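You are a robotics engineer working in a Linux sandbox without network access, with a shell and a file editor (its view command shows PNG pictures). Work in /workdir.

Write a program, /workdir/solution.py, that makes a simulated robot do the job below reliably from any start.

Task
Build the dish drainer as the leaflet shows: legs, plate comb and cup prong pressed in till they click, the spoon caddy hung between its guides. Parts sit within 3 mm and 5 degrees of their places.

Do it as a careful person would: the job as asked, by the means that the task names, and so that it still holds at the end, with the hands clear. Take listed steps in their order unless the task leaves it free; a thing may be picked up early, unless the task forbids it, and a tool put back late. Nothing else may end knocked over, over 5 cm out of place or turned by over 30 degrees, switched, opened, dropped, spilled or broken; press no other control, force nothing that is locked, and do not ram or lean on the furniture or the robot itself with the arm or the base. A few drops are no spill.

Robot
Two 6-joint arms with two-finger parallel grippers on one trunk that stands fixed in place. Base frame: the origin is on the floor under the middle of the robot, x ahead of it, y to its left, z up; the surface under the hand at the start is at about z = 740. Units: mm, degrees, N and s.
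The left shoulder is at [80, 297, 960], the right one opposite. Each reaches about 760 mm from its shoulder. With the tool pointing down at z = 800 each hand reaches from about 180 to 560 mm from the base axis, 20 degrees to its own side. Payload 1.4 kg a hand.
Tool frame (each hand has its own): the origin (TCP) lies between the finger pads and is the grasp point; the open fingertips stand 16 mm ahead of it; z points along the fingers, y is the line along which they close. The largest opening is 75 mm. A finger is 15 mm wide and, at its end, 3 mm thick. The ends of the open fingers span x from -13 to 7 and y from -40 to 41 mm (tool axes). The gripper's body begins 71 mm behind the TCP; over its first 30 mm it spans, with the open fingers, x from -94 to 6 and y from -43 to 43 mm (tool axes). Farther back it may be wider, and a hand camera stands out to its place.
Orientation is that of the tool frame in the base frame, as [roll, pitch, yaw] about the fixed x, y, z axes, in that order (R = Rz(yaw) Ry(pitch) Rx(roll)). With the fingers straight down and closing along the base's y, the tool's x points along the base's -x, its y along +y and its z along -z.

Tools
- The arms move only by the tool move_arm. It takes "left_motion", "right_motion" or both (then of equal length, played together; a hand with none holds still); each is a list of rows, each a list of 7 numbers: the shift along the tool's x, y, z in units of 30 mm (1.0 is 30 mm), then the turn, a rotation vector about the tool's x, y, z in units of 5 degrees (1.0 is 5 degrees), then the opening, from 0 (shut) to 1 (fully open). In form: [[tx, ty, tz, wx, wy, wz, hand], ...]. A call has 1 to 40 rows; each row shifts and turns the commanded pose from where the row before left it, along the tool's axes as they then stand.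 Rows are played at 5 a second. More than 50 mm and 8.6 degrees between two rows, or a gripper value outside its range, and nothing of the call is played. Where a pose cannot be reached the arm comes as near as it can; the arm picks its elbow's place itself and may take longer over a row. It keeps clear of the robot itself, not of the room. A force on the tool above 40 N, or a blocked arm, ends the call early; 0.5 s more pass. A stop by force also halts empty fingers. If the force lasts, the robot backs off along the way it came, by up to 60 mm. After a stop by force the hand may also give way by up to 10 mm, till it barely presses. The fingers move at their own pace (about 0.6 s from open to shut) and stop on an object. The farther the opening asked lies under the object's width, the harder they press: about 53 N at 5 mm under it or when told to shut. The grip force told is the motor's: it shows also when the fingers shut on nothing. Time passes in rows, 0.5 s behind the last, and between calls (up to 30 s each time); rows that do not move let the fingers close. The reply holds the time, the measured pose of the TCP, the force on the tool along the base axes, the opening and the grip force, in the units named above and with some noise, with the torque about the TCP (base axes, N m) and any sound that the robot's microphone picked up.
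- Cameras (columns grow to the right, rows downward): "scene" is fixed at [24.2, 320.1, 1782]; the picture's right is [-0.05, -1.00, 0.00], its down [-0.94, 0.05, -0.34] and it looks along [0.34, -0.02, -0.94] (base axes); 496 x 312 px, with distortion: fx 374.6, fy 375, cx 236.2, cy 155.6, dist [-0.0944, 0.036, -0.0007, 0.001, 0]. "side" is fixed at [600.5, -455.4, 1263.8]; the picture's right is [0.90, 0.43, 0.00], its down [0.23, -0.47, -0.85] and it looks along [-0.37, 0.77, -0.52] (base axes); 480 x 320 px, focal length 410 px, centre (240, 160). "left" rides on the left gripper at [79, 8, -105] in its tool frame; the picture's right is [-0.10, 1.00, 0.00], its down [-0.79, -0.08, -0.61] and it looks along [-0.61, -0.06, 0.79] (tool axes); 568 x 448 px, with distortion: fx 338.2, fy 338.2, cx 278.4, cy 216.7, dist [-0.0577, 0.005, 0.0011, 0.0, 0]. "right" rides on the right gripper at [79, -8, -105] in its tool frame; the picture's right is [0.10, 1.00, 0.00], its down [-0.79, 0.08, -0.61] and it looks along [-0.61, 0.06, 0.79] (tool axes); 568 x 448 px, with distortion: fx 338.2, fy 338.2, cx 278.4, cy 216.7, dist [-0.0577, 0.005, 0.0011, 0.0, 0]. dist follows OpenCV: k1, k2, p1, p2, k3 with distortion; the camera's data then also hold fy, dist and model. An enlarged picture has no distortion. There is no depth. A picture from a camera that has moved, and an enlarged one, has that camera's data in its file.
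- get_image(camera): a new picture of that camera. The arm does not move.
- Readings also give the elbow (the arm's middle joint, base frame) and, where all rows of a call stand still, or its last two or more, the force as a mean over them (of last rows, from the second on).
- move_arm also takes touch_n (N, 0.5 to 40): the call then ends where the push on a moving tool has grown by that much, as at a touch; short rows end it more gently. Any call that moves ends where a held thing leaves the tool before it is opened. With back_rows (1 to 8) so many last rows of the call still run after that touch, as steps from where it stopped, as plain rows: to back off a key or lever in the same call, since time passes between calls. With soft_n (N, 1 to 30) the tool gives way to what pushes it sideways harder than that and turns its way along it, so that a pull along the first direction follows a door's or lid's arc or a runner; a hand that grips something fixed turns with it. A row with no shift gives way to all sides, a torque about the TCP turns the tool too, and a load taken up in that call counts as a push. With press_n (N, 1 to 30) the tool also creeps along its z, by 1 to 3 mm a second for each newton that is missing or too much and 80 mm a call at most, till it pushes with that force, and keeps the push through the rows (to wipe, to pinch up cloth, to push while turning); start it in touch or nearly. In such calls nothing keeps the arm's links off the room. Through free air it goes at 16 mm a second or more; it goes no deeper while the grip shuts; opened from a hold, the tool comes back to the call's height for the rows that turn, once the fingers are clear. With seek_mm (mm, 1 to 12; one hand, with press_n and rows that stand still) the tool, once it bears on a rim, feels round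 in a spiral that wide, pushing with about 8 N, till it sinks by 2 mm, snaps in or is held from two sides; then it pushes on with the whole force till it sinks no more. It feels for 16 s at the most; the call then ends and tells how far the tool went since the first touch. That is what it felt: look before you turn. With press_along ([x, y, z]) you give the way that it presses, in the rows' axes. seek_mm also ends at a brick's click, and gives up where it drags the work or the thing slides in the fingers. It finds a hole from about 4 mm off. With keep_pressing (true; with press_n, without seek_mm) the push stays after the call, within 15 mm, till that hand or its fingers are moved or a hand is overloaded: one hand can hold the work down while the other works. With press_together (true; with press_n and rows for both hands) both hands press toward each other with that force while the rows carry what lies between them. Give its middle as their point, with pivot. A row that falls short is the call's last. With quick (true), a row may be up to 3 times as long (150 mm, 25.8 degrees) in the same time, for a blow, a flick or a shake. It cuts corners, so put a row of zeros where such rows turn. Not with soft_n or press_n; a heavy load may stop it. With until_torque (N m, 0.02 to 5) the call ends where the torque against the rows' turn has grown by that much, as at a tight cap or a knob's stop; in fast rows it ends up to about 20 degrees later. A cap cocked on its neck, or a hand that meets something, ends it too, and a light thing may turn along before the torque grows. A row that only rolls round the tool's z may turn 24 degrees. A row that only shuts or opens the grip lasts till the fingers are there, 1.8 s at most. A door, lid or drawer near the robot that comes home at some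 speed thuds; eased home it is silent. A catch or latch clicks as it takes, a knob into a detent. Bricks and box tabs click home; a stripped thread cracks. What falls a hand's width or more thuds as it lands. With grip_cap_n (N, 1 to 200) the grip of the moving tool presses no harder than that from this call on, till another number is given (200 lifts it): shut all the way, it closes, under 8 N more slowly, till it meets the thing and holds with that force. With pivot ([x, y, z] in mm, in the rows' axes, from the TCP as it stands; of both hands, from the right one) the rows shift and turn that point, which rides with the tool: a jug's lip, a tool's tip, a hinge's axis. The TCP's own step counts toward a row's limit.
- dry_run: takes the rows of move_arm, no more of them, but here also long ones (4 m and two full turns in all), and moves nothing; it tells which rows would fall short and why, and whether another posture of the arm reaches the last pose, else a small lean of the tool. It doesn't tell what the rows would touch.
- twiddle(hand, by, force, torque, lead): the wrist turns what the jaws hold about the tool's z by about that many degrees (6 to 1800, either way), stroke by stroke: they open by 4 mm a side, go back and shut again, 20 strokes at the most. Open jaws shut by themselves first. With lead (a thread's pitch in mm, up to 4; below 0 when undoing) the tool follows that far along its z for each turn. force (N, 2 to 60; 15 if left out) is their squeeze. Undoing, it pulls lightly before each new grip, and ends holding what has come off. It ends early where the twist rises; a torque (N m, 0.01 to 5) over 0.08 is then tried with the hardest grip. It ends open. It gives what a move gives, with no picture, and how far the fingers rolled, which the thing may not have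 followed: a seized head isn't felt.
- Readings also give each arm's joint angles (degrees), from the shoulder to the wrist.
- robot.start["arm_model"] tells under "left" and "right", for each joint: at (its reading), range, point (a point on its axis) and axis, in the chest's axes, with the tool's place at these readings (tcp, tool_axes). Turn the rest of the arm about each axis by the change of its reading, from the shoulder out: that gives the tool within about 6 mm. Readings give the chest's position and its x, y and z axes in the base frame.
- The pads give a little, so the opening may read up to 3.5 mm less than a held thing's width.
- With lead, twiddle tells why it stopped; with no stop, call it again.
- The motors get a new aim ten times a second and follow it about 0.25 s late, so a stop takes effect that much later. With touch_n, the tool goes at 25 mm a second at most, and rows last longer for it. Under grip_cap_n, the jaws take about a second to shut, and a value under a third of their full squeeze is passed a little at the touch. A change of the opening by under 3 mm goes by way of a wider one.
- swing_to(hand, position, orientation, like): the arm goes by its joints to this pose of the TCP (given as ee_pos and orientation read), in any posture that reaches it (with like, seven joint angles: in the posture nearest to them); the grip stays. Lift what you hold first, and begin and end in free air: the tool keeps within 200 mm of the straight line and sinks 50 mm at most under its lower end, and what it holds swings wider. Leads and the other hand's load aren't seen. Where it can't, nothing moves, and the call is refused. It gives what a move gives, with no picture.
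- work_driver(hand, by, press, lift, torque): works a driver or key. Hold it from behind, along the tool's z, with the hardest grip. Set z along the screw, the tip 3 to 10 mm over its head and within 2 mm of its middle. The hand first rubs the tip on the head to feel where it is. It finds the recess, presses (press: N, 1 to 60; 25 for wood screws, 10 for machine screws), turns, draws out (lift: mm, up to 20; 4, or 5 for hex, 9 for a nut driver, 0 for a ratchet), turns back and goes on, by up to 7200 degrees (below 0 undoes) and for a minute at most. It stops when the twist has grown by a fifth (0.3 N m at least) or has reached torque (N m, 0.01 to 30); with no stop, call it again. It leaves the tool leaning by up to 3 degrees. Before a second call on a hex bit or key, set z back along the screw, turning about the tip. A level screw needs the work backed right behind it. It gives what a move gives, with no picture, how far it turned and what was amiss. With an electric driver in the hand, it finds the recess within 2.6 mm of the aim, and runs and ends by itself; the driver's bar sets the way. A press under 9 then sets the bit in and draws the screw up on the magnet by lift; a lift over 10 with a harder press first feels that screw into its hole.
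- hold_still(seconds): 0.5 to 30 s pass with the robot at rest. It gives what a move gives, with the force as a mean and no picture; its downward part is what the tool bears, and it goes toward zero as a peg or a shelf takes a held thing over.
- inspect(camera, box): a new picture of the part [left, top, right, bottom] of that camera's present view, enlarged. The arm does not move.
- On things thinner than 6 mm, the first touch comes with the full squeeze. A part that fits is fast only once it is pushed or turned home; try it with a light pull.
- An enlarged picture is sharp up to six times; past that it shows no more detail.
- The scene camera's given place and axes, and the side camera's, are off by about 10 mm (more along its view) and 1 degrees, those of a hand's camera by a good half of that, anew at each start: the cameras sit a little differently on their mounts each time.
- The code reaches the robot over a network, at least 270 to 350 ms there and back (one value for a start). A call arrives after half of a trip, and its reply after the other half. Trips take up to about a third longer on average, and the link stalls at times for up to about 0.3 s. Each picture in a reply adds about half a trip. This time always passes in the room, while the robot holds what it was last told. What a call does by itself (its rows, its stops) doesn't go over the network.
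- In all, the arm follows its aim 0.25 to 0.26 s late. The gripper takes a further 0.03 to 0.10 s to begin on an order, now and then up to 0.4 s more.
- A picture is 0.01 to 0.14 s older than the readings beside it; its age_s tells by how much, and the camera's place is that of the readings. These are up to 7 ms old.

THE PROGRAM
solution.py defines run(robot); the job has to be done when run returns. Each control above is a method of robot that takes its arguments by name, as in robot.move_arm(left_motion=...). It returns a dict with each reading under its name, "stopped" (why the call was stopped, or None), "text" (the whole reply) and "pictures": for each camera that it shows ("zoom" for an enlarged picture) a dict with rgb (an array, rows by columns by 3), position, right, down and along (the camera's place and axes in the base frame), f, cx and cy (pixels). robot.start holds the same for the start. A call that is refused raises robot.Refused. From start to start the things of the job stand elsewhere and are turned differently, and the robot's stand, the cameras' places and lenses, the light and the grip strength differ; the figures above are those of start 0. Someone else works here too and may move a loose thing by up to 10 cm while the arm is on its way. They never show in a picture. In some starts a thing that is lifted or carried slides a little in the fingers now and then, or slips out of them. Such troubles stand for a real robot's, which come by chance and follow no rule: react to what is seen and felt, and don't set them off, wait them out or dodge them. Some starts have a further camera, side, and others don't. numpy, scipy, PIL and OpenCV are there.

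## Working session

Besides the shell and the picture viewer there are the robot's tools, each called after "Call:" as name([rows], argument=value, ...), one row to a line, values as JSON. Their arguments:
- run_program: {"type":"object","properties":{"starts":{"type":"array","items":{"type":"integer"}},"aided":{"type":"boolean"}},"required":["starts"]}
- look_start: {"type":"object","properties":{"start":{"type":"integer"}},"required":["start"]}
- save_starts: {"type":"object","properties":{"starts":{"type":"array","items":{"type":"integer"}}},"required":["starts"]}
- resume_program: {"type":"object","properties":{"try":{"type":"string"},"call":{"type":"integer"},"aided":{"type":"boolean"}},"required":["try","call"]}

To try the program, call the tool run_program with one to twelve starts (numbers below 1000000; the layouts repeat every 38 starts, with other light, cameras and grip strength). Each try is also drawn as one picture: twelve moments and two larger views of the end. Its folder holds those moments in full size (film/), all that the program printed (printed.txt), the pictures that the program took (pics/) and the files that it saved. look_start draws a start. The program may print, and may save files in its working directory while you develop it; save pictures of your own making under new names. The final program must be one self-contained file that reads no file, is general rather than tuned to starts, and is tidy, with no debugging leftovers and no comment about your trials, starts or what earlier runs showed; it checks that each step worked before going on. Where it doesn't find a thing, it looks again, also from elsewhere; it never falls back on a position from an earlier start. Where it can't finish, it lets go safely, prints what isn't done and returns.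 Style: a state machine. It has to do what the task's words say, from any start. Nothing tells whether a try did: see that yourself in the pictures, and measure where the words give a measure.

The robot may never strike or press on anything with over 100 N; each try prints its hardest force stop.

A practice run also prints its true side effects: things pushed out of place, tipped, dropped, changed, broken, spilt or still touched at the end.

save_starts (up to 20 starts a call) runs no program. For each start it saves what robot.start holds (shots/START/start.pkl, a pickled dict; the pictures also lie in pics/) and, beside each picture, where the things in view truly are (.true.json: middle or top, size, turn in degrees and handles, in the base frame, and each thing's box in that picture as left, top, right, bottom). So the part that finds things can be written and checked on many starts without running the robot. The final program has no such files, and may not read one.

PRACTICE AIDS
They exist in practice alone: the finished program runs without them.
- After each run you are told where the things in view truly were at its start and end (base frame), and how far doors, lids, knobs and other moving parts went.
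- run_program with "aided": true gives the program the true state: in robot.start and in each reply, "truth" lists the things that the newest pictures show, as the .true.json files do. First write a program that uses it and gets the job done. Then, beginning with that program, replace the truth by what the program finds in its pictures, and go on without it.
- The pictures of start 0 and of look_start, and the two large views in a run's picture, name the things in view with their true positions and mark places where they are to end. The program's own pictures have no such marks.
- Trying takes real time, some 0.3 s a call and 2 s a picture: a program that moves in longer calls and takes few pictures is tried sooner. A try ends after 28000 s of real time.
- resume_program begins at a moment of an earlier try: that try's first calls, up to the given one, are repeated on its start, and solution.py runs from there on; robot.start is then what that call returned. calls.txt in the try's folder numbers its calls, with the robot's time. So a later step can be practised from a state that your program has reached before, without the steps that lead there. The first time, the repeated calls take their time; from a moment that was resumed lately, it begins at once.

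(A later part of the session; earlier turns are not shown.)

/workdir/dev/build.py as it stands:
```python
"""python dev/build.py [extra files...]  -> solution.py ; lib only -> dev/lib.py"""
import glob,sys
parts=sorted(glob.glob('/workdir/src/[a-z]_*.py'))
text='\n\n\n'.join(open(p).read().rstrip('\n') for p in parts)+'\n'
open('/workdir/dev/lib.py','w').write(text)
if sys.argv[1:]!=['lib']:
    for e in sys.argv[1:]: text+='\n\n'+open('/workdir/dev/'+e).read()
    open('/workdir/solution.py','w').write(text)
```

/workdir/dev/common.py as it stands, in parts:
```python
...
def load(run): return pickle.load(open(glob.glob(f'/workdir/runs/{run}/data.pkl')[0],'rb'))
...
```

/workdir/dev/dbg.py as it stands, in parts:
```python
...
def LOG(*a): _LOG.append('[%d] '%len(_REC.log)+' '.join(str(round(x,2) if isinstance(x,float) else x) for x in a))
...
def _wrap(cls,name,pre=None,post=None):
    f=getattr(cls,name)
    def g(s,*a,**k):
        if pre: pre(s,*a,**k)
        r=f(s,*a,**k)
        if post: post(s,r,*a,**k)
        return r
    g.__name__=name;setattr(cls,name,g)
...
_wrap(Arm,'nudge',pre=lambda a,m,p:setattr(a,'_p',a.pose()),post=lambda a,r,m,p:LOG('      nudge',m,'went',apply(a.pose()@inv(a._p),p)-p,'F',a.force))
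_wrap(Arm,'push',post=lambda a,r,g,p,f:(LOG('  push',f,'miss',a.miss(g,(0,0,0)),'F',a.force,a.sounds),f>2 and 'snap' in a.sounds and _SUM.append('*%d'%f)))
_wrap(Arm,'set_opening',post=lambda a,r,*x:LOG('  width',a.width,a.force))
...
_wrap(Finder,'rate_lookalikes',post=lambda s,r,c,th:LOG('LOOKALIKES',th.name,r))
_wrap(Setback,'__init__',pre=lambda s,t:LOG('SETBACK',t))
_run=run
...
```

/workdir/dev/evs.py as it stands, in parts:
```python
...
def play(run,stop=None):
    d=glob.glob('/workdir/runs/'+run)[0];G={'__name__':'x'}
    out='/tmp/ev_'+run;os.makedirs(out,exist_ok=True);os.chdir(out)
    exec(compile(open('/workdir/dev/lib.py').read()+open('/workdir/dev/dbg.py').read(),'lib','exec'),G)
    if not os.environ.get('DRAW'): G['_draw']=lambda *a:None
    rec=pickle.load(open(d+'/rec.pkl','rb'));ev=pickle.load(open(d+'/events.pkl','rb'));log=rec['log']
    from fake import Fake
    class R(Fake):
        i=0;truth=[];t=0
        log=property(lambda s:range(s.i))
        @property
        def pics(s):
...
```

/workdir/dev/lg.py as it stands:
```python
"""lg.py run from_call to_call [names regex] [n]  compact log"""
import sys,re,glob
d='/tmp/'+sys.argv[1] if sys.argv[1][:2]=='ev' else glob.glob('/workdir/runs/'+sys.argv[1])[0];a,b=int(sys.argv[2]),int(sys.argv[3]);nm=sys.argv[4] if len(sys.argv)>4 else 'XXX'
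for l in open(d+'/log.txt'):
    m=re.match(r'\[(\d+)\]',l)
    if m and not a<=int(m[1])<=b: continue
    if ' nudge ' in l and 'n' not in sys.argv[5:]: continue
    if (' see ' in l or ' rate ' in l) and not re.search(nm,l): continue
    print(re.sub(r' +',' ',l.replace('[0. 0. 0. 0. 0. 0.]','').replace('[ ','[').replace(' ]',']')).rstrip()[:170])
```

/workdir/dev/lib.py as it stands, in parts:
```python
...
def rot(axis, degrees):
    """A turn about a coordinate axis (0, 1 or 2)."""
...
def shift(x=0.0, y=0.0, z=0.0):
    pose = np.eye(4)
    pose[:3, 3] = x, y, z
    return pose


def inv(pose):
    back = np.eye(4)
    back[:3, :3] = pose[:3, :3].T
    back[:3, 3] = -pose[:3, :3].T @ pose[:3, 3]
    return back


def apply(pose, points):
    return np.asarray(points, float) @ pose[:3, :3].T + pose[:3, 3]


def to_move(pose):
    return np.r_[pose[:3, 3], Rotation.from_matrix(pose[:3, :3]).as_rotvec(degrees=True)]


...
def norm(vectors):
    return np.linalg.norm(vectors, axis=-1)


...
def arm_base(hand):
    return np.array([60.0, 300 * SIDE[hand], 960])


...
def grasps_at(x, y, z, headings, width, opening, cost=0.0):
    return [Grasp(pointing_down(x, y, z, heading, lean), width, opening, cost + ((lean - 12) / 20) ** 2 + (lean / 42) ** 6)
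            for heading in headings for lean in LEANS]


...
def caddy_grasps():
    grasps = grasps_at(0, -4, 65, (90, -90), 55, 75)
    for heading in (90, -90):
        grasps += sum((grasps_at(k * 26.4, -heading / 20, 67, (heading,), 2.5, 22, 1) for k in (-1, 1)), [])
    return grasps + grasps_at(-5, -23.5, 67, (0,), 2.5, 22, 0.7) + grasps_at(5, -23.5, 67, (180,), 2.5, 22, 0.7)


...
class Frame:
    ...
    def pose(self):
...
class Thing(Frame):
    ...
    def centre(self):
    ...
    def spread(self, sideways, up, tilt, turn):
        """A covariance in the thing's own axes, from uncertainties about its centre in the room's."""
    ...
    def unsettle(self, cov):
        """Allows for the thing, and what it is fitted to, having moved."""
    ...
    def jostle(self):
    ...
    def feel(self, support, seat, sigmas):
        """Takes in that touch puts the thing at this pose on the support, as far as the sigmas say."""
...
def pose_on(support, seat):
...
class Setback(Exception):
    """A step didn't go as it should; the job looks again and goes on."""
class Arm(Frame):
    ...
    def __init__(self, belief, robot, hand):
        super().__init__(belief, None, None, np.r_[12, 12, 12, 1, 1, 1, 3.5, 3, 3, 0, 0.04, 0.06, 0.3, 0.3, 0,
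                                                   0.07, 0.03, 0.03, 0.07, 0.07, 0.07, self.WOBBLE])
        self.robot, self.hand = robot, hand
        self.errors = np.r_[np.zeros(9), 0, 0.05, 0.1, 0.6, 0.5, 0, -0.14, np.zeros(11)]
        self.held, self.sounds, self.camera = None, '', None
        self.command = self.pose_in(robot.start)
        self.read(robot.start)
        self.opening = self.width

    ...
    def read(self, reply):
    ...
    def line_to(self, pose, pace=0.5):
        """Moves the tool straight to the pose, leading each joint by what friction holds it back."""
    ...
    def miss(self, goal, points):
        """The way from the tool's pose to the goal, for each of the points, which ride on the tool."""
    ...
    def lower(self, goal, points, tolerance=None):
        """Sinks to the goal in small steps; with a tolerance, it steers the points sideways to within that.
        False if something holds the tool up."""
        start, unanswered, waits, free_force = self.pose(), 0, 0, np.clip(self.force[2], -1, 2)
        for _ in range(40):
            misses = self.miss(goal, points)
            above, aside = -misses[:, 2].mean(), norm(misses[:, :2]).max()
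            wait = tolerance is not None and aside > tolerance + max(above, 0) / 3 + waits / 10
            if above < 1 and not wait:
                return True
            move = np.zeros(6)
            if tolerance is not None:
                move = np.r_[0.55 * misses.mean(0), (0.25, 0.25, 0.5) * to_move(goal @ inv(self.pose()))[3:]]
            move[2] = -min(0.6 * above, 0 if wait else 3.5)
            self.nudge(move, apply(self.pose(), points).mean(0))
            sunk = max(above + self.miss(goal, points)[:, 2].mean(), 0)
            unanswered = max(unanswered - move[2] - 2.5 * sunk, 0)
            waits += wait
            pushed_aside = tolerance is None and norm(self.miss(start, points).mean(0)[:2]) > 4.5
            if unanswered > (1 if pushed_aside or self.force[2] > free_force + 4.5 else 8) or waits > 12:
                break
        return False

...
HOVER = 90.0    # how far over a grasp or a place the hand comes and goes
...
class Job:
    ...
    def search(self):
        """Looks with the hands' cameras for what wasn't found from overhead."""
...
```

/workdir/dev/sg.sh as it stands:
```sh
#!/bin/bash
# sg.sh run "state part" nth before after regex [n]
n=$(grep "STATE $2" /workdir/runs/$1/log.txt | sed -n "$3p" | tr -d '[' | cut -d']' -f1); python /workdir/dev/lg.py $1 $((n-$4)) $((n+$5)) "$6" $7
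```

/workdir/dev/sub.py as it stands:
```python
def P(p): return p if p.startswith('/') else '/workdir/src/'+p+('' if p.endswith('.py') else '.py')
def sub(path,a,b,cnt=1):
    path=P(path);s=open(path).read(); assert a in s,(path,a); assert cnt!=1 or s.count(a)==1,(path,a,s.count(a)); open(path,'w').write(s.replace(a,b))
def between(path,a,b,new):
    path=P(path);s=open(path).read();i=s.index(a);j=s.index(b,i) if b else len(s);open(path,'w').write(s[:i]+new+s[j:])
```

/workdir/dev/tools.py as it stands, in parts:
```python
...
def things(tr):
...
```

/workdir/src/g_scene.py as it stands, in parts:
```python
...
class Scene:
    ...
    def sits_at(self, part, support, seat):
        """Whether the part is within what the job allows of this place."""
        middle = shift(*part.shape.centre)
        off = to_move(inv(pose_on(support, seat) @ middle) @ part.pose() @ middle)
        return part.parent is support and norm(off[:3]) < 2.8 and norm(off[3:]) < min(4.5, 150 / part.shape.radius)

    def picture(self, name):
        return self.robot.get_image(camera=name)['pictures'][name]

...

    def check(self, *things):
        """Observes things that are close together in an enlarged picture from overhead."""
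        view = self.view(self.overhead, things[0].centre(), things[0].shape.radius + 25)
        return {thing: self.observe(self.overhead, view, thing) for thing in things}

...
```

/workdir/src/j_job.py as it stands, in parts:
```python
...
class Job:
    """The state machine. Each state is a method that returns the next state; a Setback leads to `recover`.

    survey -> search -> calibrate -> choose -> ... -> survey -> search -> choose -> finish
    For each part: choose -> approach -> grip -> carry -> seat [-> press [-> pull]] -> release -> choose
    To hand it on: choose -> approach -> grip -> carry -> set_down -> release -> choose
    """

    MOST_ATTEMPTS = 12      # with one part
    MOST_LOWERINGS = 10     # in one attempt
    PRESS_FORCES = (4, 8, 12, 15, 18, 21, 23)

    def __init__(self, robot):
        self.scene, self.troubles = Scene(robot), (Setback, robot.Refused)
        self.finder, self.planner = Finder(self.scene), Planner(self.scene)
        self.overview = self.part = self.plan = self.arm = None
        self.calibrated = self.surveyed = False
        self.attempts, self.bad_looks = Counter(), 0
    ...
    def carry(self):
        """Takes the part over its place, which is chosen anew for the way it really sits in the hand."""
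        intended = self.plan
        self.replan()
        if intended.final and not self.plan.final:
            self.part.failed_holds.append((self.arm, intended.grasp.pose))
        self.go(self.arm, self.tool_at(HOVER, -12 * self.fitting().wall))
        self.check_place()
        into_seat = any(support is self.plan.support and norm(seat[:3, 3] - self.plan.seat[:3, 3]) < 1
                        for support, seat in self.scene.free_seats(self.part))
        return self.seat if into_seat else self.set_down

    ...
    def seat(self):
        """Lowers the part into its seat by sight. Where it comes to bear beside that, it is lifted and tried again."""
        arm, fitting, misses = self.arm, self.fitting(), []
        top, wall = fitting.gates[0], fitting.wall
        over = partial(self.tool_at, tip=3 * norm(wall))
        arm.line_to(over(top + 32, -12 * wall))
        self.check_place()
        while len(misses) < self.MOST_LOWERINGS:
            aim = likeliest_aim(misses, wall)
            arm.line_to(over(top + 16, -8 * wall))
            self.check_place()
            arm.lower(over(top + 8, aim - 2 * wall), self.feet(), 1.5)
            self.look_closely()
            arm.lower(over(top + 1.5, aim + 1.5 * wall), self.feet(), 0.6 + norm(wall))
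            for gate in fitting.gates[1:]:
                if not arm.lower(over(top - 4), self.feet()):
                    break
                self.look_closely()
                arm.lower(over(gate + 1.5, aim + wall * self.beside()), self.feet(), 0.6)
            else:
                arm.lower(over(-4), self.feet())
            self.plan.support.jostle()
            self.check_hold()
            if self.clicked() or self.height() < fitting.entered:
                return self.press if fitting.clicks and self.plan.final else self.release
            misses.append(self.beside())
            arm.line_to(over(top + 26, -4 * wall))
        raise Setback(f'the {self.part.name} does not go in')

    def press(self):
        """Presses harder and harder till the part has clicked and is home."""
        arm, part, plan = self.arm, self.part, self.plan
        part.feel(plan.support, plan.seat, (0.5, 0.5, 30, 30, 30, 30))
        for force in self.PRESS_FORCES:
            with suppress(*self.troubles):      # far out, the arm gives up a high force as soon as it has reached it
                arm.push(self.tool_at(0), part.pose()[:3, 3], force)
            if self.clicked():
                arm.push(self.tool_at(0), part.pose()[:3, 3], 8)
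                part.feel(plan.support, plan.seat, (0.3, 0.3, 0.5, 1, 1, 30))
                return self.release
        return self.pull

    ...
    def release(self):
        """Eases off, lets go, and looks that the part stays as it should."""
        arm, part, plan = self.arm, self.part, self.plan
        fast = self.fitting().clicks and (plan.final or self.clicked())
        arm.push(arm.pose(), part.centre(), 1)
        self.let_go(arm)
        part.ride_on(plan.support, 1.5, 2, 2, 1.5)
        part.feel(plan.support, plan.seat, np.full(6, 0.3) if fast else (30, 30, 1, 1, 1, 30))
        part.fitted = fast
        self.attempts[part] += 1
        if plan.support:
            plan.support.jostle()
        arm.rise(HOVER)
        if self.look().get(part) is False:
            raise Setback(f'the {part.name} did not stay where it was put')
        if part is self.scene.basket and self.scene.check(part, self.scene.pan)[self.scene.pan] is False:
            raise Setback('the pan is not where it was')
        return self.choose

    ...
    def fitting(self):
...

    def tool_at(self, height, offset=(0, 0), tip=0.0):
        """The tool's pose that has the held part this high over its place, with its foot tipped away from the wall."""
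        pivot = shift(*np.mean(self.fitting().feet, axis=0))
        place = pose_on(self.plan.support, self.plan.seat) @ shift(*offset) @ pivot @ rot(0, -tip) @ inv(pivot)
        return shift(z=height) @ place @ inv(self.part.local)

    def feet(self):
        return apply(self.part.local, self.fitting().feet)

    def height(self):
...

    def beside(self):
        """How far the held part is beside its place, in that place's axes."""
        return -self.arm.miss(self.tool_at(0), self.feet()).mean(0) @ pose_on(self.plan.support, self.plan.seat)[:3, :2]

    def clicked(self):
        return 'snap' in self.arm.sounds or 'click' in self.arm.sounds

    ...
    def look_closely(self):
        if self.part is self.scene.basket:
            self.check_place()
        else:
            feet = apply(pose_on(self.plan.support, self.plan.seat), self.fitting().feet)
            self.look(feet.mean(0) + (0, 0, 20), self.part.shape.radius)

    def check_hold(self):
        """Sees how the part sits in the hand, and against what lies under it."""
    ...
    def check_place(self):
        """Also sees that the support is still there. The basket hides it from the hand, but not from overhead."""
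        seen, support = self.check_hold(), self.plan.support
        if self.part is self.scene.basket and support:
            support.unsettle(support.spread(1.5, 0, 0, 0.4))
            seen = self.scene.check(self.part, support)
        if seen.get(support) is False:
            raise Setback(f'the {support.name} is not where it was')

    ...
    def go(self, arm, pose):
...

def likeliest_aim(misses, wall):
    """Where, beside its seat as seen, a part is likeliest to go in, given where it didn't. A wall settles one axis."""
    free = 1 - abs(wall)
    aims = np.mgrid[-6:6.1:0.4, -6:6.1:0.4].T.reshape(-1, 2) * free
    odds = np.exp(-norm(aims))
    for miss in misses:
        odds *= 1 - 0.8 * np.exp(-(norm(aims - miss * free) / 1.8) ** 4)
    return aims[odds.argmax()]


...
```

View /tmp/m.jpg

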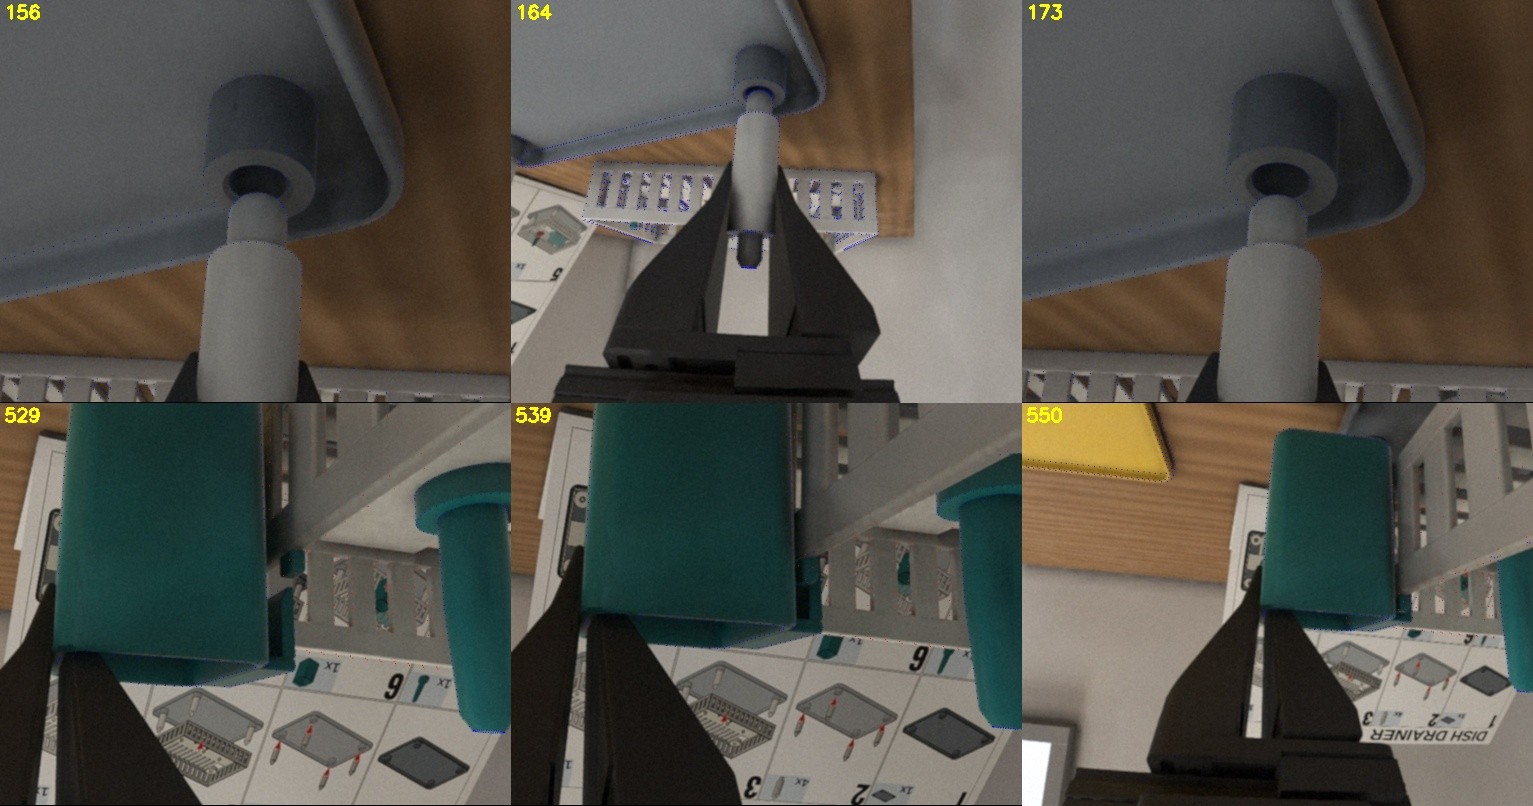

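```bash
cd /workdir/dev; cat > hm.py <<'E'
"""first-touch statistics from logs"""
import re,glob,sys,numpy as np
np.set_printoptions(precision=1,suppress=True)
V=lambda s:np.array(s.split(),float)
rows=[]
for g in sys.argv[1:]:
  for f in sorted(glob.glob('/workdir/runs/%s/log.txt'%g)):
    L=open(f).read().split('\n');st=None
    for i,l in enumerate(L):
        m=re.search(r'PLAN (\w+) (\w+) \S+ lean (\S+) \[(.*?)\] w (\S+) (\w+) \[(.*)\]',l)
        if m: part,hand,lean,w,pos=m[1],m[2],float(m[3]),float(m[5]),V(m[7])
        m=re.search(r'STATE (\w+)',l)
        if m: st=m[1];n=0
        m=re.search(r'lower (\w+) 0.6 miss \[(.*?)\].* h (\S+)',l)
        if m and st=='seat':
            gate=dict(leg=14,comb=9,prong=9,caddy=6,basket=13)[part];p=-V(m[2]);p[2]=float(m[3]);j=i+1;first=None
            while 'nudge' in L[j]:
                d=V(re.search(r'went \[(.*?)\]',L[j])[1])
                if first is None and d[2]<-.3 and p[2]+d[2]<gate-1: first=p+d*max(p[2]-gate+1,0)/-d[2]
                if d[2]<-.5 or j==i+1: last=p+d
                p=p+d;j+=1
            hit=p[2]<dict(leg=9,comb=6,prong=7.2,caddy=3.5,basket=7)[part]
            q=first if first is not None else last
            r=pos[:2]-(60,300 if hand=='left' else -300);r/=np.linalg.norm(r)
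            if n==0: rows.append((part,hand,lean,q[:2]@r,q[:2]@(-r[1],r[0]),hit,p[2],f.split('/')[3],l.split()[0]))
            n+=1
for part in 'leg basket comb prong caddy'.split():
    for lo,hi in((0,22),(22,33),(33,70)):
        R=[r for r in rows if r[0]==part and lo<=r[2]<hi]
        if not R: continue
        H=np.array([r[3:5] for r in R if r[5]]).reshape(-1,2)
        print(part,lo,hi,'n',len(R),'hits',len(H),'mean',H.mean(0),'sd',H.std(0),'range',H.min(0,initial=9),H.max(0,initial=-9))
        for r in R:
            if not r[5]: print('     miss %s lean %.0f rad %.1f tan %.1f h %.1f'%(r[1],r[2],r[3],r[4],r[6]),r[7],r[8])
E
python hm.py '018_*' '020_*' '022_*' '023_*'; python -c "
import pickle
d=pickle.load(open('/workdir/runs/023_start72/rec.pkl','rb'));print([t for t in d['log'][155][2]['truth'] if 'leg' in t['name']][0])"
```

```text
leg 0 22 n 74 hits 66 mean [0.4 0.2] sd [0.9 0.5] range [-2.  -0.9] [3.7 1.4]
     miss left lean 18 rad -0.6 tan 0.3 h 11.8 018_start54 [103]
     miss left lean 10 rad 0.7 tan 0.6 h 85.9 018_start55 [155]
     miss left lean 10 rad -255.5 tan -166.3 h 125.6 018_start55 [587]
     miss left lean 10 rad 4.5 tan -0.1 h 13.9 018_start58 [144]
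     miss right lean 18 rad 2.3 tan -0.1 h 13.3 023_start72 [264]
     miss left lean 18 rad 1.7 tan 0.5 h 11.0 023_start74 [66]
     miss left lean 17 rad 2.9 tan 0.0 h 14.5 023_start78 [77]
     miss right lean 18 rad 2.4 tan 0.5 h 13.3 023_start78 [268]
leg 22 33 n 37 hits 32 mean [0.4 0.3] sd [0.9 0.7] range [-0.9 -0.6] [2.3 2.9]
     miss left lean 26 rad 0.6 tan 0.3 h 15.2 020_start66 [90]
     miss left lean 29 rad 2.0 tan -0.0 h 13.2 020_start67 [160]
     miss right lean 30 rad 1.7 tan -1.1 h 14.7 023_start73 [228]
     miss left lean 30 rad 3.9 tan 0.5 h 13.9 023_start80 [121]
     miss right lean 30 rad 0.1 tan 0.7 h 15.2 023_start85 [171]
leg 33 70 n 35 hits 28 mean [0.4 0.1] sd [0.8 0.6] range [-1.2 -0.9] [2.2 1.5]
     miss left lean 35 rad -0.1 tan 0.2 h 11.7 018_start56 [60]
     miss left lean 39 rad -0.9 tan 0.1 h 12.1 022_start69 [70]
     miss left lean 46 rad -0.4 tan 0.4 h 11.3 023_start69 [127]
     miss right lean 36 rad 1.1 tan -0.1 h 14.6 023_start72 [159]
     miss right lean 40 rad 1.2 tan -0.8 h 17.6 023_start73 [166]
     miss right lean 41 rad 2.0 tan -0.2 h 14.3 023_start75 [206]
     miss right lean 35 rad 0.7 tan 0.6 h 14.2 023_start78 [195]
basket 0 22 n 37 hits 37 mean [0.8 0.1] sd [1.2 0.6] range [-1.6 -1.3] [2.9 1.7]
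basket 22 33 n 7 hits 7 mean [ 0.5 -0.3] sd [0.8 0.6] range [-0.7 -1.7] [1.9 0.3]
basket 33 70 n 1 hits 1 mean [ 1.1 -0.6] sd [0. 0.] range [ 1.1 -0.6] [ 1.1 -0.6]
comb 0 22 n 7 hits 6 mean [0.2 0.1] sd [0.6 0.4] range [-0.4 -0.7] [1.4 0.5]
     miss left lean 18 rad 2.3 tan 1.4 h 8.3 023_start79 [337]
comb 22 33 n 5 hits 4 mean [0.2 0.2] sd [0.5 0.5] range [-0.4 -0.5] [1.  0.7]
     miss left lean 30 rad 2.2 tan 0.0 h 8.9 020_start65 [341]
comb 33 70 n 21 hits 19 mean [ 0.5 -0. ] sd [0.6 0.7] range [-0.4 -1.1] [1.5 1.5]
     miss left lean 50 rad 1.6 tan -0.3 h 7.2 020_start63 [329]
     miss right lean 45 rad 1.3 tan 0.6 h 9.5 023_start69 [324]
prong 0 22 n 8 hits 8 mean [ 0.1 -0. ] sd [0.5 0.3] range [-0.4 -0.6] [1.  0.5]
prong 22 33 n 6 hits 6 mean [0.8 0.3] sd [0.6 0.2] range [-0.1 -0.1] [1.7 0.5]
prong 33 70 n 18 hits 17 mean [1.1 0.2] sd [0.9 0.4] range [-0.2 -0.5] [2.5 1. ]
     miss right lean 35 rad 3.5 tan -0.4 h 45.6 022_start64 [355]
caddy 0 22 n 17 hits 16 mean [0.3 0. ] sd [0.3 0.3] range [-0.3 -0.5] [0.9 0.4]
     miss left lean 8 rad 0.6 tan -0.3 h 4.6 023_start78 [547]
caddy 22 33 n 8 hits 7 mean [0.3 0. ] sd [0.5 0.4] range [-0.6 -0.7] [0.9 0.6]
     miss left lean 25 rad 1.4 tan -0.3 h 6.9 018_start57 [368]
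caddy 33 70 n 7 hits 4 mean [0.2 0. ] sd [0.4 0.7] range [-0.4 -1.2] [0.6 0.7]
     miss right lean 34 rad 0.6 tan -0.6 h 6.2 023_start69 [496]
     miss right lean 40 rad 0.6 tan -0.4 h 6.2 023_start72 [506]
     miss right lean 40 rad 2.7 tan -0.3 h 6.1 023_start72 [545]
{'name': 'drainer leg', 'centre': [565.0, 243.0, 787.0], 'size': [19.0, 19.0, 77.0], 'yaw': 120.0, 'tilt': 0, 'foot_top_z': [748.0, 825.0]}
```

```bash
cd /workdir/dev; ./sg.sh 023_start70 "approach comb" 2 3 22 'comb' | cut -c1-130; echo; python lg.py 023_start73 156 172 'leg\*|pan' n | cut -c1-130; echo; ./sg.sh 023_start69 "release basket" 1 12 6 'basket|pan' | cut -c1-130; echo; python lg.py 023_start78 540 556 'caddy|basket' | cut -c1-130
```

```text
[314] push 1 miss [-0.8 -0.2 -0.2] F [-0.7 0.1 0.4]
[315] width 15.1 [-1.5 -0.6 0.1]
[317] see right comb ok 0.64/329 0.56/329 [0.7 -0.3 -0.5 -0.2 -0.1 0.2] T [7. -0.8 0.4]
[317] STATE choose comb t=623
[317] PLAN comb left 1.56 lean 30.0 [0. 0. 36.] w 40 True [474.4 196. 816.4]
[317] STATE approach comb t=623
[321] see left comb ok 0.83/131 0.85/130 [-0.5 -0.3 -0.2 0.4 -0.1 -0.1] T [7.2 -1.2 0.6]
[323] see left comb NO 0.03/158 -0.03/150 T [-7.7 54.9 0.6]
[323] SETBACK the comb is not where it was
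[323] STATE recover comb t=645
[324] STATE survey comb t=649
[329] see scene comb NO 0.05/164 -0.04/229 T [-8.7 56.9 0.6]
[331] rate scene comb 1.07
[331] rate scene comb 0.74
[331] rate scene comb 1.07
[331] FIND scene comb True [512.4 -134.8 771.5] 0.0
[333] STATE search comb t=658
[333] STATE examine comb t=658
[333] STATE choose comb t=658
[333] PLAN comb left 4.67 lean 45.0 [0. 0. 36.] w 40 True [474.9 196.2 816.4]
[333] STATE approach comb t=658
[336] see left comb ok 0.80/80 0.77/81 [-0.2 0.1 -0.5 0. -0. -0.] T [6.4 -0.8 0.3]
[338] see left comb ok 0.79/132 0.71/132 [0. 0.1 0. 0. -0. 0.] T [6.4 -0.9 0.3]

[156] nudge [0.6 0. -1.2 0.1 -0. -0.] went [2.9 2.9 2.6] F [1. 2.4 -0.7]
[157] nudge [-1. -1.6 0. -0.1 0.1 -0.1] went [-3.4 -4.1 -8.4] F [2.8 1.8 -0.1]
[158] nudge [0.9 0.7 2.3 0. -0.1 -0.] went [1.4 -0.2 2.6] F [-1.6 -0.2 -0.5]
[158] lower True 1.5 miss [0.2 1.5 1.2] max 1.52 rot [-0.1 -0.2 0.1] F [-1.6 -0.2 -0.5] h 20.76
[159] see right leg* ok 0.73/62 0.66/63 T [ 0.2 -14.6 0.2]
[159] see right pan ok 0.62/150 0.56/150 [-1.4 0.4 0. -0. 0. -0.1] T [-1.6 -13.1 -0.]
[160] nudge [0.5 0.1 -3.1 -0. -0.1 -0.] went [0.8 1.8 1.5] F [-2.4 -1.2 -0.6]
[161] nudge [0. -0.8 -3.5 -0. 0. -0.] went [1.5 0.2 0.3] F [0. 1.6 -0.3]
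[162] nudge [-0.8 -1. -3.5 -0.1 0.1 -0.] went [-2.1 -0.4 -5.7] F [-2.5 -1.3 -0.2]
[163] nudge [0.4 -0.7 0. -0. -0. -0.1] went [0.5 -0.3 0.5] F [-0.7 -0.1 -0.2]
[164] nudge [0.1 -0.5 -1.1 -0.1 0. -0.] went [0.2 -0.1 0.] F [0. 0.7 -0.7]
[165] nudge [-0. -0.5 -1.1 -0.1 0. -0.] went [0. 0.1 -0.1] F [-0.1 -0.1 0.]
[166] nudge [-0. -0.5 -1. -0.1 0. -0.] went [0.4 -1.4 -2.] F [-1.5 -0.8 0.2]
[166] lower True 0.6 miss [-0.4 0.5 0.3] max 0.67 rot [-0.2 -0. 0.1] F [-1.5 -0.8 0.2] h 15.2
[167] nudge [0. 0. -3.5 0. 0. 0.] went [1. 0.5 0.5] F [1.8 0.9 0.7]
[168] nudge [0. 0. -3.5 0. 0. 0.] went [0.3 0.1 0.6] F [-1.4 -1.1 -0.2]
[169] nudge [0. 0. -3.5 0. 0. 0.] went [2.3 1.8 1.3] F [0.5 -0.7 1.1]
[169] lower False None miss [-4. -1.9 -21.6] max 4.46 rot [-0.7 0.7 0.] F [0.5 -0.7 1.1] h 17.63
[170] see right leg* ok 0.72/75 0.64/75 T [-1.3 -12.8 0.1]
[170] see right pan ok 0.62/208 0.54/208 [-0. 0.4 -0.4 0. -0. 0.] T [-1.6 -13.3 -0.1]

[277] lower True 1.5 miss [-0.3 -1. 0.3] max 1.14 rot [-0.4 -0. 0.1] F [0.8 0.2 -0.6] h 21.33
[278] see left basket* ok 0.62/567 0.54/567 T [10.1 10.4 0.4]
[278] see left pan ok 0.77/67 0.78/65 [0.2 -0.9 -0. -0.1 -0. -0.] T [12.3 8.6 -0.3]
[279] see scene basket* ok 0.56/644 [0.5 0.3 -0.1 -0. -0.1 0.1] T [10.6 10. 0.5]
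[279] see scene pan ok 0.54/86 0.54/86 [0.2 -0.3 -0.1 0. -0. -0.1] T [12.1 9.2 -0.2]
[281] lower True 0.6 miss [0.2 0.6 -0.9] max 0.76 rot [-0.4 -0.2 -0.1] F [-0.4 0.1 -2.2] h 16.43
[287] lower False None miss [1.6 1.4 -9.2] max 2.17 rot [-0.2 -0.2 0.] F [3.3 -0.8 4.3] h 5.84
[288] see left basket* ok 0.33/565 0.53/603 0.53/601 [-0.4 0.4 -4.3 -0.4 -0.2 -0.2] T [9.6 10.6 0.6]
[288] see left pan ok 0.77/62 0.77/62 [-0.1 1.3 0.2 0.1 0. -0.1] T [12.1 9.6 -0.2]
[288] STATE release basket t=581
[288] height 0.99
[289] push 1 miss [0.4 -1.1 -0.1] F [1.4 -0.1 -0.3]
[290] width 15.7 [0.9 -0.1 0.4]
[292] see left basket ok 0.58/877 0.50/877 [1.1 -0.7 -0.4 0.2 -0.2 0.2] T [11. 10.7 -0.5]
[292] see left pan ok 0.76/73 0.00/0 [0.6 -1.5 -0.2 -0.1 -0. 0.1] T [12.1 10. -0.3]
[293] see scene basket ok 0.59/536 0.59/534 [0.1 -0.2 -0.1 -0. -0.1 0.] T [11.3 9.7 -0.3]
[293] see scene pan ok 0.55/83 0.55/82 [-0.2 0.4 -0.1 0. -0. 0.] T [12.4 9.5 -0.2]
[293] STATE choose basket t=590
[293] PLAN comb right 9.42 lean 45.0 [0. 0. 47.] w 4 True [497.9 129.6 816.5]
[293] STATE approach comb t=590

[541] lower True None miss [0.5 0.3 0.4] max 0.57 rot [-0.3 -0.2 -0.] F [-0.4 0.6 0.7] h 13.61
[542] see left caddy* ok 0.55/117 0.54/118 0.54/117 T [-0.5 -0.8 1.3]
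[542] see left basket ok 0.70/136 0.62/136 [-0.1 -0.1 0.1 0. -0. 0.1] T [0. 1.3 0.5]
[547] lower True 0.6 miss [0.3 0.4 -1.] max 0.53 rot [-0.5 0. 0.2] F [-0.5 1.2 3.] h 8.53
[551] lower False None miss [-0.6 0.4 -8.5] max 0.77 rot [-0.3 0.6 0.2] F [-1.3 1.4 9.9] h 4.76
[552] see left caddy* ok 0.45/159 0.42/159 0.41/159 T [-1.2 -0.8 1.2]
[552] see left basket ok 0.58/275 0.60/275 [0.1 0.1 -0.2 -0. -0.1 -0.] T [-0.1 0.8 0.5]
[555] see left caddy* ok 0.44/159 0.41/159 0.40/159 T [-0.2 0.4 2.6]
[555] see left basket ok 0.58/394 0.60/393 [0.1 -0.2 -0. 0. -0. -0.] T [-0.2 1.1 0.5]
```

```bash
cd /workdir/dev; cat > /tmp/e4.py <<'E'
from sub import *
between('j_job','''        arm, fitting, misses = self.arm''','''    def press(''','''        arm, fitting, misses = self.arm, self.fitting(), []
        top, wall, tip = fitting.gates[0], fitting.wall, 2.5 * norm(fitting.wall)
        arm.line_to(self.tool_at(top + 32, -12 * wall, tip))
        self.check_place()
        while len(misses) < self.MOST_LOWERINGS:
            aim = likeliest_aim(misses, wall, apply(inv(self.place()), arm_base(arm.hand))[:2])
            arm.line_to(self.tool_at(top + 16, -8 * wall, tip))
            self.check_place()
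            arm.lower(self.tool_at(top + 8, aim - 2 * wall, tip), self.feet(), 1.5)
            self.look_closely()
            arm.lower(self.tool_at(top + 1.5, aim + 1.5 * wall, tip), self.feet(), 0.6 + norm(wall))
            for gate in fitting.gates[1:]:
                if not arm.lower(self.tool_at(top - 4), self.feet()):
                    break
                self.look_closely()
                arm.lower(self.tool_at(gate + 1.5, aim + wall * self.beside(arm.pose())), self.feet(), 0.6)
            else:
                arm.lower(self.tool_at(-4), self.feet())
            misses.append(self.beside(arm.touchdown))
            self.plan.support.jostle()
            self.check_hold()
            if self.clicked() or self.height() < fitting.entered:
                return self.press if fitting.clicks and self.plan.final else self.release
            arm.line_to(self.tool_at(top + 26, -4 * wall))
        raise Setback(f'the {self.part.name} does not go in')

''')
between('j_job','''    def tool_at(''','''    def feet(''','''    def place(self):
        return pose_on(self.plan.support, self.plan.seat)

    def tool_at(self, height, offset=(0, 0), tip=0.0):
        """The tool's pose that has the held part this high over its place, its foot tipped away from the wall."""
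        pivot = shift(*np.mean(self.fitting().feet, axis=0))
        return shift(z=height) @ self.place() @ shift(*offset) @ pivot @ rot(0, -tip) @ inv(self.part.local @ pivot)

''')
between('j_job','''    def beside(''','''    def clicked(''','''    def beside(self, tool):
        """How far the held part is beside its place with the tool at this pose, in that place's axes."""
        return (apply(inv(self.place()) @ tool, self.feet()) - self.fitting().feet).mean(0)[:2]

''')
sub('j_job','apply(pose_on(self.plan.support, self.plan.seat), self.fitting().feet)','apply(self.place(), self.fitting().feet)')
between('j_job','def likeliest_aim','    for miss in misses','''def likeliest_aim(misses, wall, to_arm):
    """Where, beside its seat as seen, a part is likeliest to go in, given where it didn't. A wall settles one axis.
    Sight is least sure along the arm, and a sinking hand tends to drift away from that."""
    free, (c, s) = 1 - abs(wall), to_arm / norm(to_arm)
    aims = np.mgrid[-6:6.1:0.2, -6:6.1:0.2].T.reshape(-1, 2) * free
    odds = np.exp(-np.hypot((aims @ (c, s) - 0.7) / 1.3, aims @ (-s, c) / 0.8))
''')
sub('j_job','MOST_LOWERINGS = 10     #','MOST_LOWERINGS = 7      #')
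sub('f_arm','''        start, unanswered, waits, free_force = self.pose(), 0, 0, np.clip(self.force[2], -1, 2)
''','''        self.touchdown, unanswered, waits, free_force = self.pose(), 0, 0, np.clip(self.force[2], -1, 2)
''')
sub('f_arm','''            pushed_aside = tolerance is None and norm(self.miss(start, points).mean(0)[:2]) > 4.5
''','''            if sunk > 0.5:
                self.touchdown = self.pose()
            pushed_aside = tolerance is None and norm(self.miss(self.touchdown, points).mean(0)[:2]) > 3.5
''')
sub('f_arm','''        False if something holds the tool up."""''','''        False if something holds the tool up; `touchdown` is the pose to which it last sank."""''')
sub('f_arm',"self.held, self.sounds, self.camera = None, '', None","self.held, self.sounds, self.camera, self.touchdown = None, '', None, None")
sub('d_parts',"grasps_at(-5, -23.5, 67, (0,), 2.5, 22, 0.7) + grasps_at(5, -23.5, 67, (180,), 2.5, 22, 0.7)","grasps_at(-5, -23.5, 67, (0,), 2.5, 22, 1.5) + grasps_at(5, -23.5, 67, (180,), 2.5, 22, 1.5)")
# basket
sub('j_job','''        self.go(self.arm, self.tool_at(HOVER, -12 * self.fitting().wall))
''','''        if self.part is self.scene.basket and self.plan.support:    # the last clear view of the legs from overhead
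            self.plan.support.unsettle(self.plan.support.spread(2, 0, 0, 0.6))
            self.check_place()
        self.go(self.arm, self.tool_at(HOVER, -12 * self.fitting().wall))
''')
sub('j_job','''            support.unsettle(support.spread(1.5, 0, 0, 0.4))
            seen = self.scene.check(self.part, support)''','''            seen = self.scene.check(self.part, support, around=apply(self.place(), self.part.shape.centre))''')
sub('g_scene','''    def check(self, *things):
        """Observes things that are close together in an enlarged picture from overhead."""
        view = self.view(self.overhead, things[0].centre(), things[0].shape.radius + 25)''','''    def check(self, *things, around=None):
        """Observes things in a picture from overhead that is enlarged round the first of them, or round a point."""
        view = self.view(self.overhead, things[0].centre() if around is None else around, things[0].shape.radius + 25)''')
sub('j_job','''        part.feel(plan.support, plan.seat, np.full(6, 0.3) if fast else (30, 30, 1, 1, 1, 30))
''','''        on_pins = fast or plan.final and part is self.scene.basket
        part.feel(plan.support, plan.seat, np.full(6, 0.3) if on_pins else (30, 30, 1, 1, 1, 30))
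''')
E
PYTHONPATH=. python /tmp/e4.py; grep -n "sits_at" ../src/*.py; sed -n '/def release/,/def recover/p' ../src/j_job.py
```

```text
../src/g_scene.py:41:    def sits_at(self, part, support, seat):
../src/j_job.py:101:            part.fitted = any(scene.sits_at(part, *goal) for goal in scene.goals(part))
    def release(self):
        """Eases off, lets go, and looks that the part stays as it should."""
        arm, part, plan = self.arm, self.part, self.plan
        fast = self.fitting().clicks and (plan.final or self.clicked())
        arm.push(arm.pose(), part.centre(), 1)
        self.let_go(arm)
        part.ride_on(plan.support, 1.5, 2, 2, 1.5)
        on_pins = fast or plan.final and part is self.scene.basket
        part.feel(plan.support, plan.seat, np.full(6, 0.3) if on_pins else (30, 30, 1, 1, 1, 30))
        part.fitted = fast
        self.attempts[part] += 1
        if plan.support:
            plan.support.jostle()
        arm.rise(HOVER)
        if self.look().get(part) is False:
            raise Setback(f'the {part.name} did not stay where it was put')
        if part is self.scene.basket and self.scene.check(part, self.scene.pan)[self.scene.pan] is False:
            raise Setback('the pan is not where it was')
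        return self.choose

    def recover(self):
```

```bash
cd /workdir/dev; cat > ms.py <<'E'
"""lowest scores by camera and thing, per run"""
import re,glob,sys,collections,numpy as np
D=collections.defaultdict(lambda:collections.defaultdict(list))
for g in sys.argv[1:]:
  for f in sorted(glob.glob('/workdir/runs/%s/log.txt'%g)):
    for l in open(f):
        m=re.search(r'\[(\d+)\] +see (\w+) (\S+) (\S+) ((?:-?[\d.]+/\d+ )+)',l)
        if m:
            s=max((float(x.split('/')[0]),int(x.split('/')[1])) for x in m[5].split())
            if s[1]>50: D[('scene' if m[2]=='scene' else 'hand',m[3])][f.split('/')[3]].append(s[0])
for k in sorted(D):
    v=sorted((np.percentile(x,20),r) for r,x in D[k].items())
    print(k,'median %.2f'%np.median([x[0] for x in v]),' '.join('%.2f(%s)'%(a,r.replace('_start',':')) for a,r in v[:5]))
E
python ms.py '018_*' '022_*' '023_*'
```

```text
('hand', 'basket') median 0.52 0.34(023:72) 0.43(023:85) 0.45(018:58) 0.45(022:62) 0.45(023:69)
('hand', 'basket*') median 0.60 0.52(022:62) 0.52(023:85) 0.55(023:79) 0.56(022:64) 0.57(023:71)
('hand', 'caddy') median 0.59 0.48(022:62) 0.53(018:58) 0.55(023:72) 0.56(022:68) 0.56(018:54)
('hand', 'caddy*') median 0.51 0.38(018:58) 0.39(022:62) 0.39(023:85) 0.42(023:70) 0.42(023:80)
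('hand', 'comb') median 0.61 0.50(018:58) 0.52(022:62) 0.54(022:69) 0.56(023:85) 0.56(018:57)
('hand', 'comb*') median 0.63 0.54(023:71) 0.55(022:62) 0.58(018:58) 0.59(018:59) 0.59(023:72)
('hand', 'leg') median 0.66 0.53(022:62) 0.57(018:58) 0.61(018:50) 0.61(018:53) 0.62(018:59)
('hand', 'leg*') median 0.60 0.28(018:55) 0.49(018:58) 0.54(018:59) 0.56(023:86) 0.56(018:50)
('hand', 'pan') median 0.51 0.41(022:62) 0.43(023:85) 0.46(023:72) 0.47(023:80) 0.48(018:50)
('hand', 'prong') median 0.75 0.66(018:54) 0.66(018:61) 0.66(022:62) 0.67(018:50) 0.67(023:75)
('hand', 'prong*') median 0.66 0.28(022:64) 0.49(022:62) 0.57(018:50) 0.61(023:80) 0.62(018:57)
('hand', 'tray') median 0.58 0.51(018:50) 0.51(022:62) 0.53(023:85) 0.54(023:74) 0.55(018:53)
('scene', 'basket') median 0.66 0.34(023:78) 0.51(023:72) 0.58(018:57) 0.59(022:64) 0.59(023:69)
('scene', 'basket*') median 0.64 0.54(023:69) 0.54(018:57) 0.55(022:62) 0.55(022:69) 0.56(022:64)
('scene', 'caddy') median 0.68 0.24(022:65) 0.57(023:69) 0.60(018:53) 0.61(018:54) 0.63(018:57)
('scene', 'comb') median 0.71 0.05(023:70) 0.07(022:69) 0.21(023:85) 0.70(018:56) 0.70(023:78)
('scene', 'leaflet') median 0.68 0.43(018:58) 0.53(023:70) 0.55(018:52) 0.55(022:64) 0.58(018:59)
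('scene', 'leg') median 0.72 0.71(022:66) 0.72(018:55)
('scene', 'pan') median 0.59 0.43(023:74) 0.48(022:64) 0.49(023:70) 0.53(018:57) 0.53(022:66)
('scene', 'prong') median 0.78 0.74(022:65) 0.74(023:85) 0.76(018:55) 0.77(018:56) 0.77(023:78)
('scene', 'tray') median 0.64 0.52(022:64) 0.54(022:69) 0.55(023:79) 0.56(018:52) 0.56(023:72)
```

```bash
cd /workdir/dev; cat > /tmp/e5.py <<'E'
from sub import *
sub('j_job','''        if part is self.scene.basket and self.scene.check(part, self.scene.pan)[self.scene.pan] is False:
            raise Setback('the pan is not where it was')
''','')
between('g_scene','''        """Whether the part is within what''','''    def picture(''','''        """Whether the part is within what the job allows of this place. The basket hides the pan, but height and
        tilt tell: it comes down level only on the legs' pins."""
        middle = shift(*part.shape.centre)
        off = to_move(inv(pose_on(support, seat) @ middle) @ part.pose() @ middle)
        off /= (12, 12, 2.8, 1.5, 1.2, 4.5) if part is self.basket else (2.8, 2.8, 2.8, 4.5, 4.5, 4.5)
        return part.parent is support and norm(off.reshape(2, 3)).max() < 1

''')
E
PYTHONPATH=. python /tmp/e5.py; python - <<'E'
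import re
s=open('/workdir/dev/dbg.py').read()
s=s.replace("_wrap(Setback,","_wrap(Scene,'sits_at',post=lambda S,r,p,su,se:p.parent is su and LOG('SITS',p.name,r,to_move(inv(pose_on(su,se)@shift(*p.shape.centre))@p.pose()@shift(*p.shape.centre))))\n_wrap(Setback,")
s=s.replace("f>2 and 'snap' in a.sounds and _SUM.append","f>2 and 'snap' in a.sounds and _SUM[-1][0]!='*' and _SUM.append")
open('/workdir/dev/dbg.py','w').write(s)
E
python build.py dbg.py
```

```text
(no output)
```

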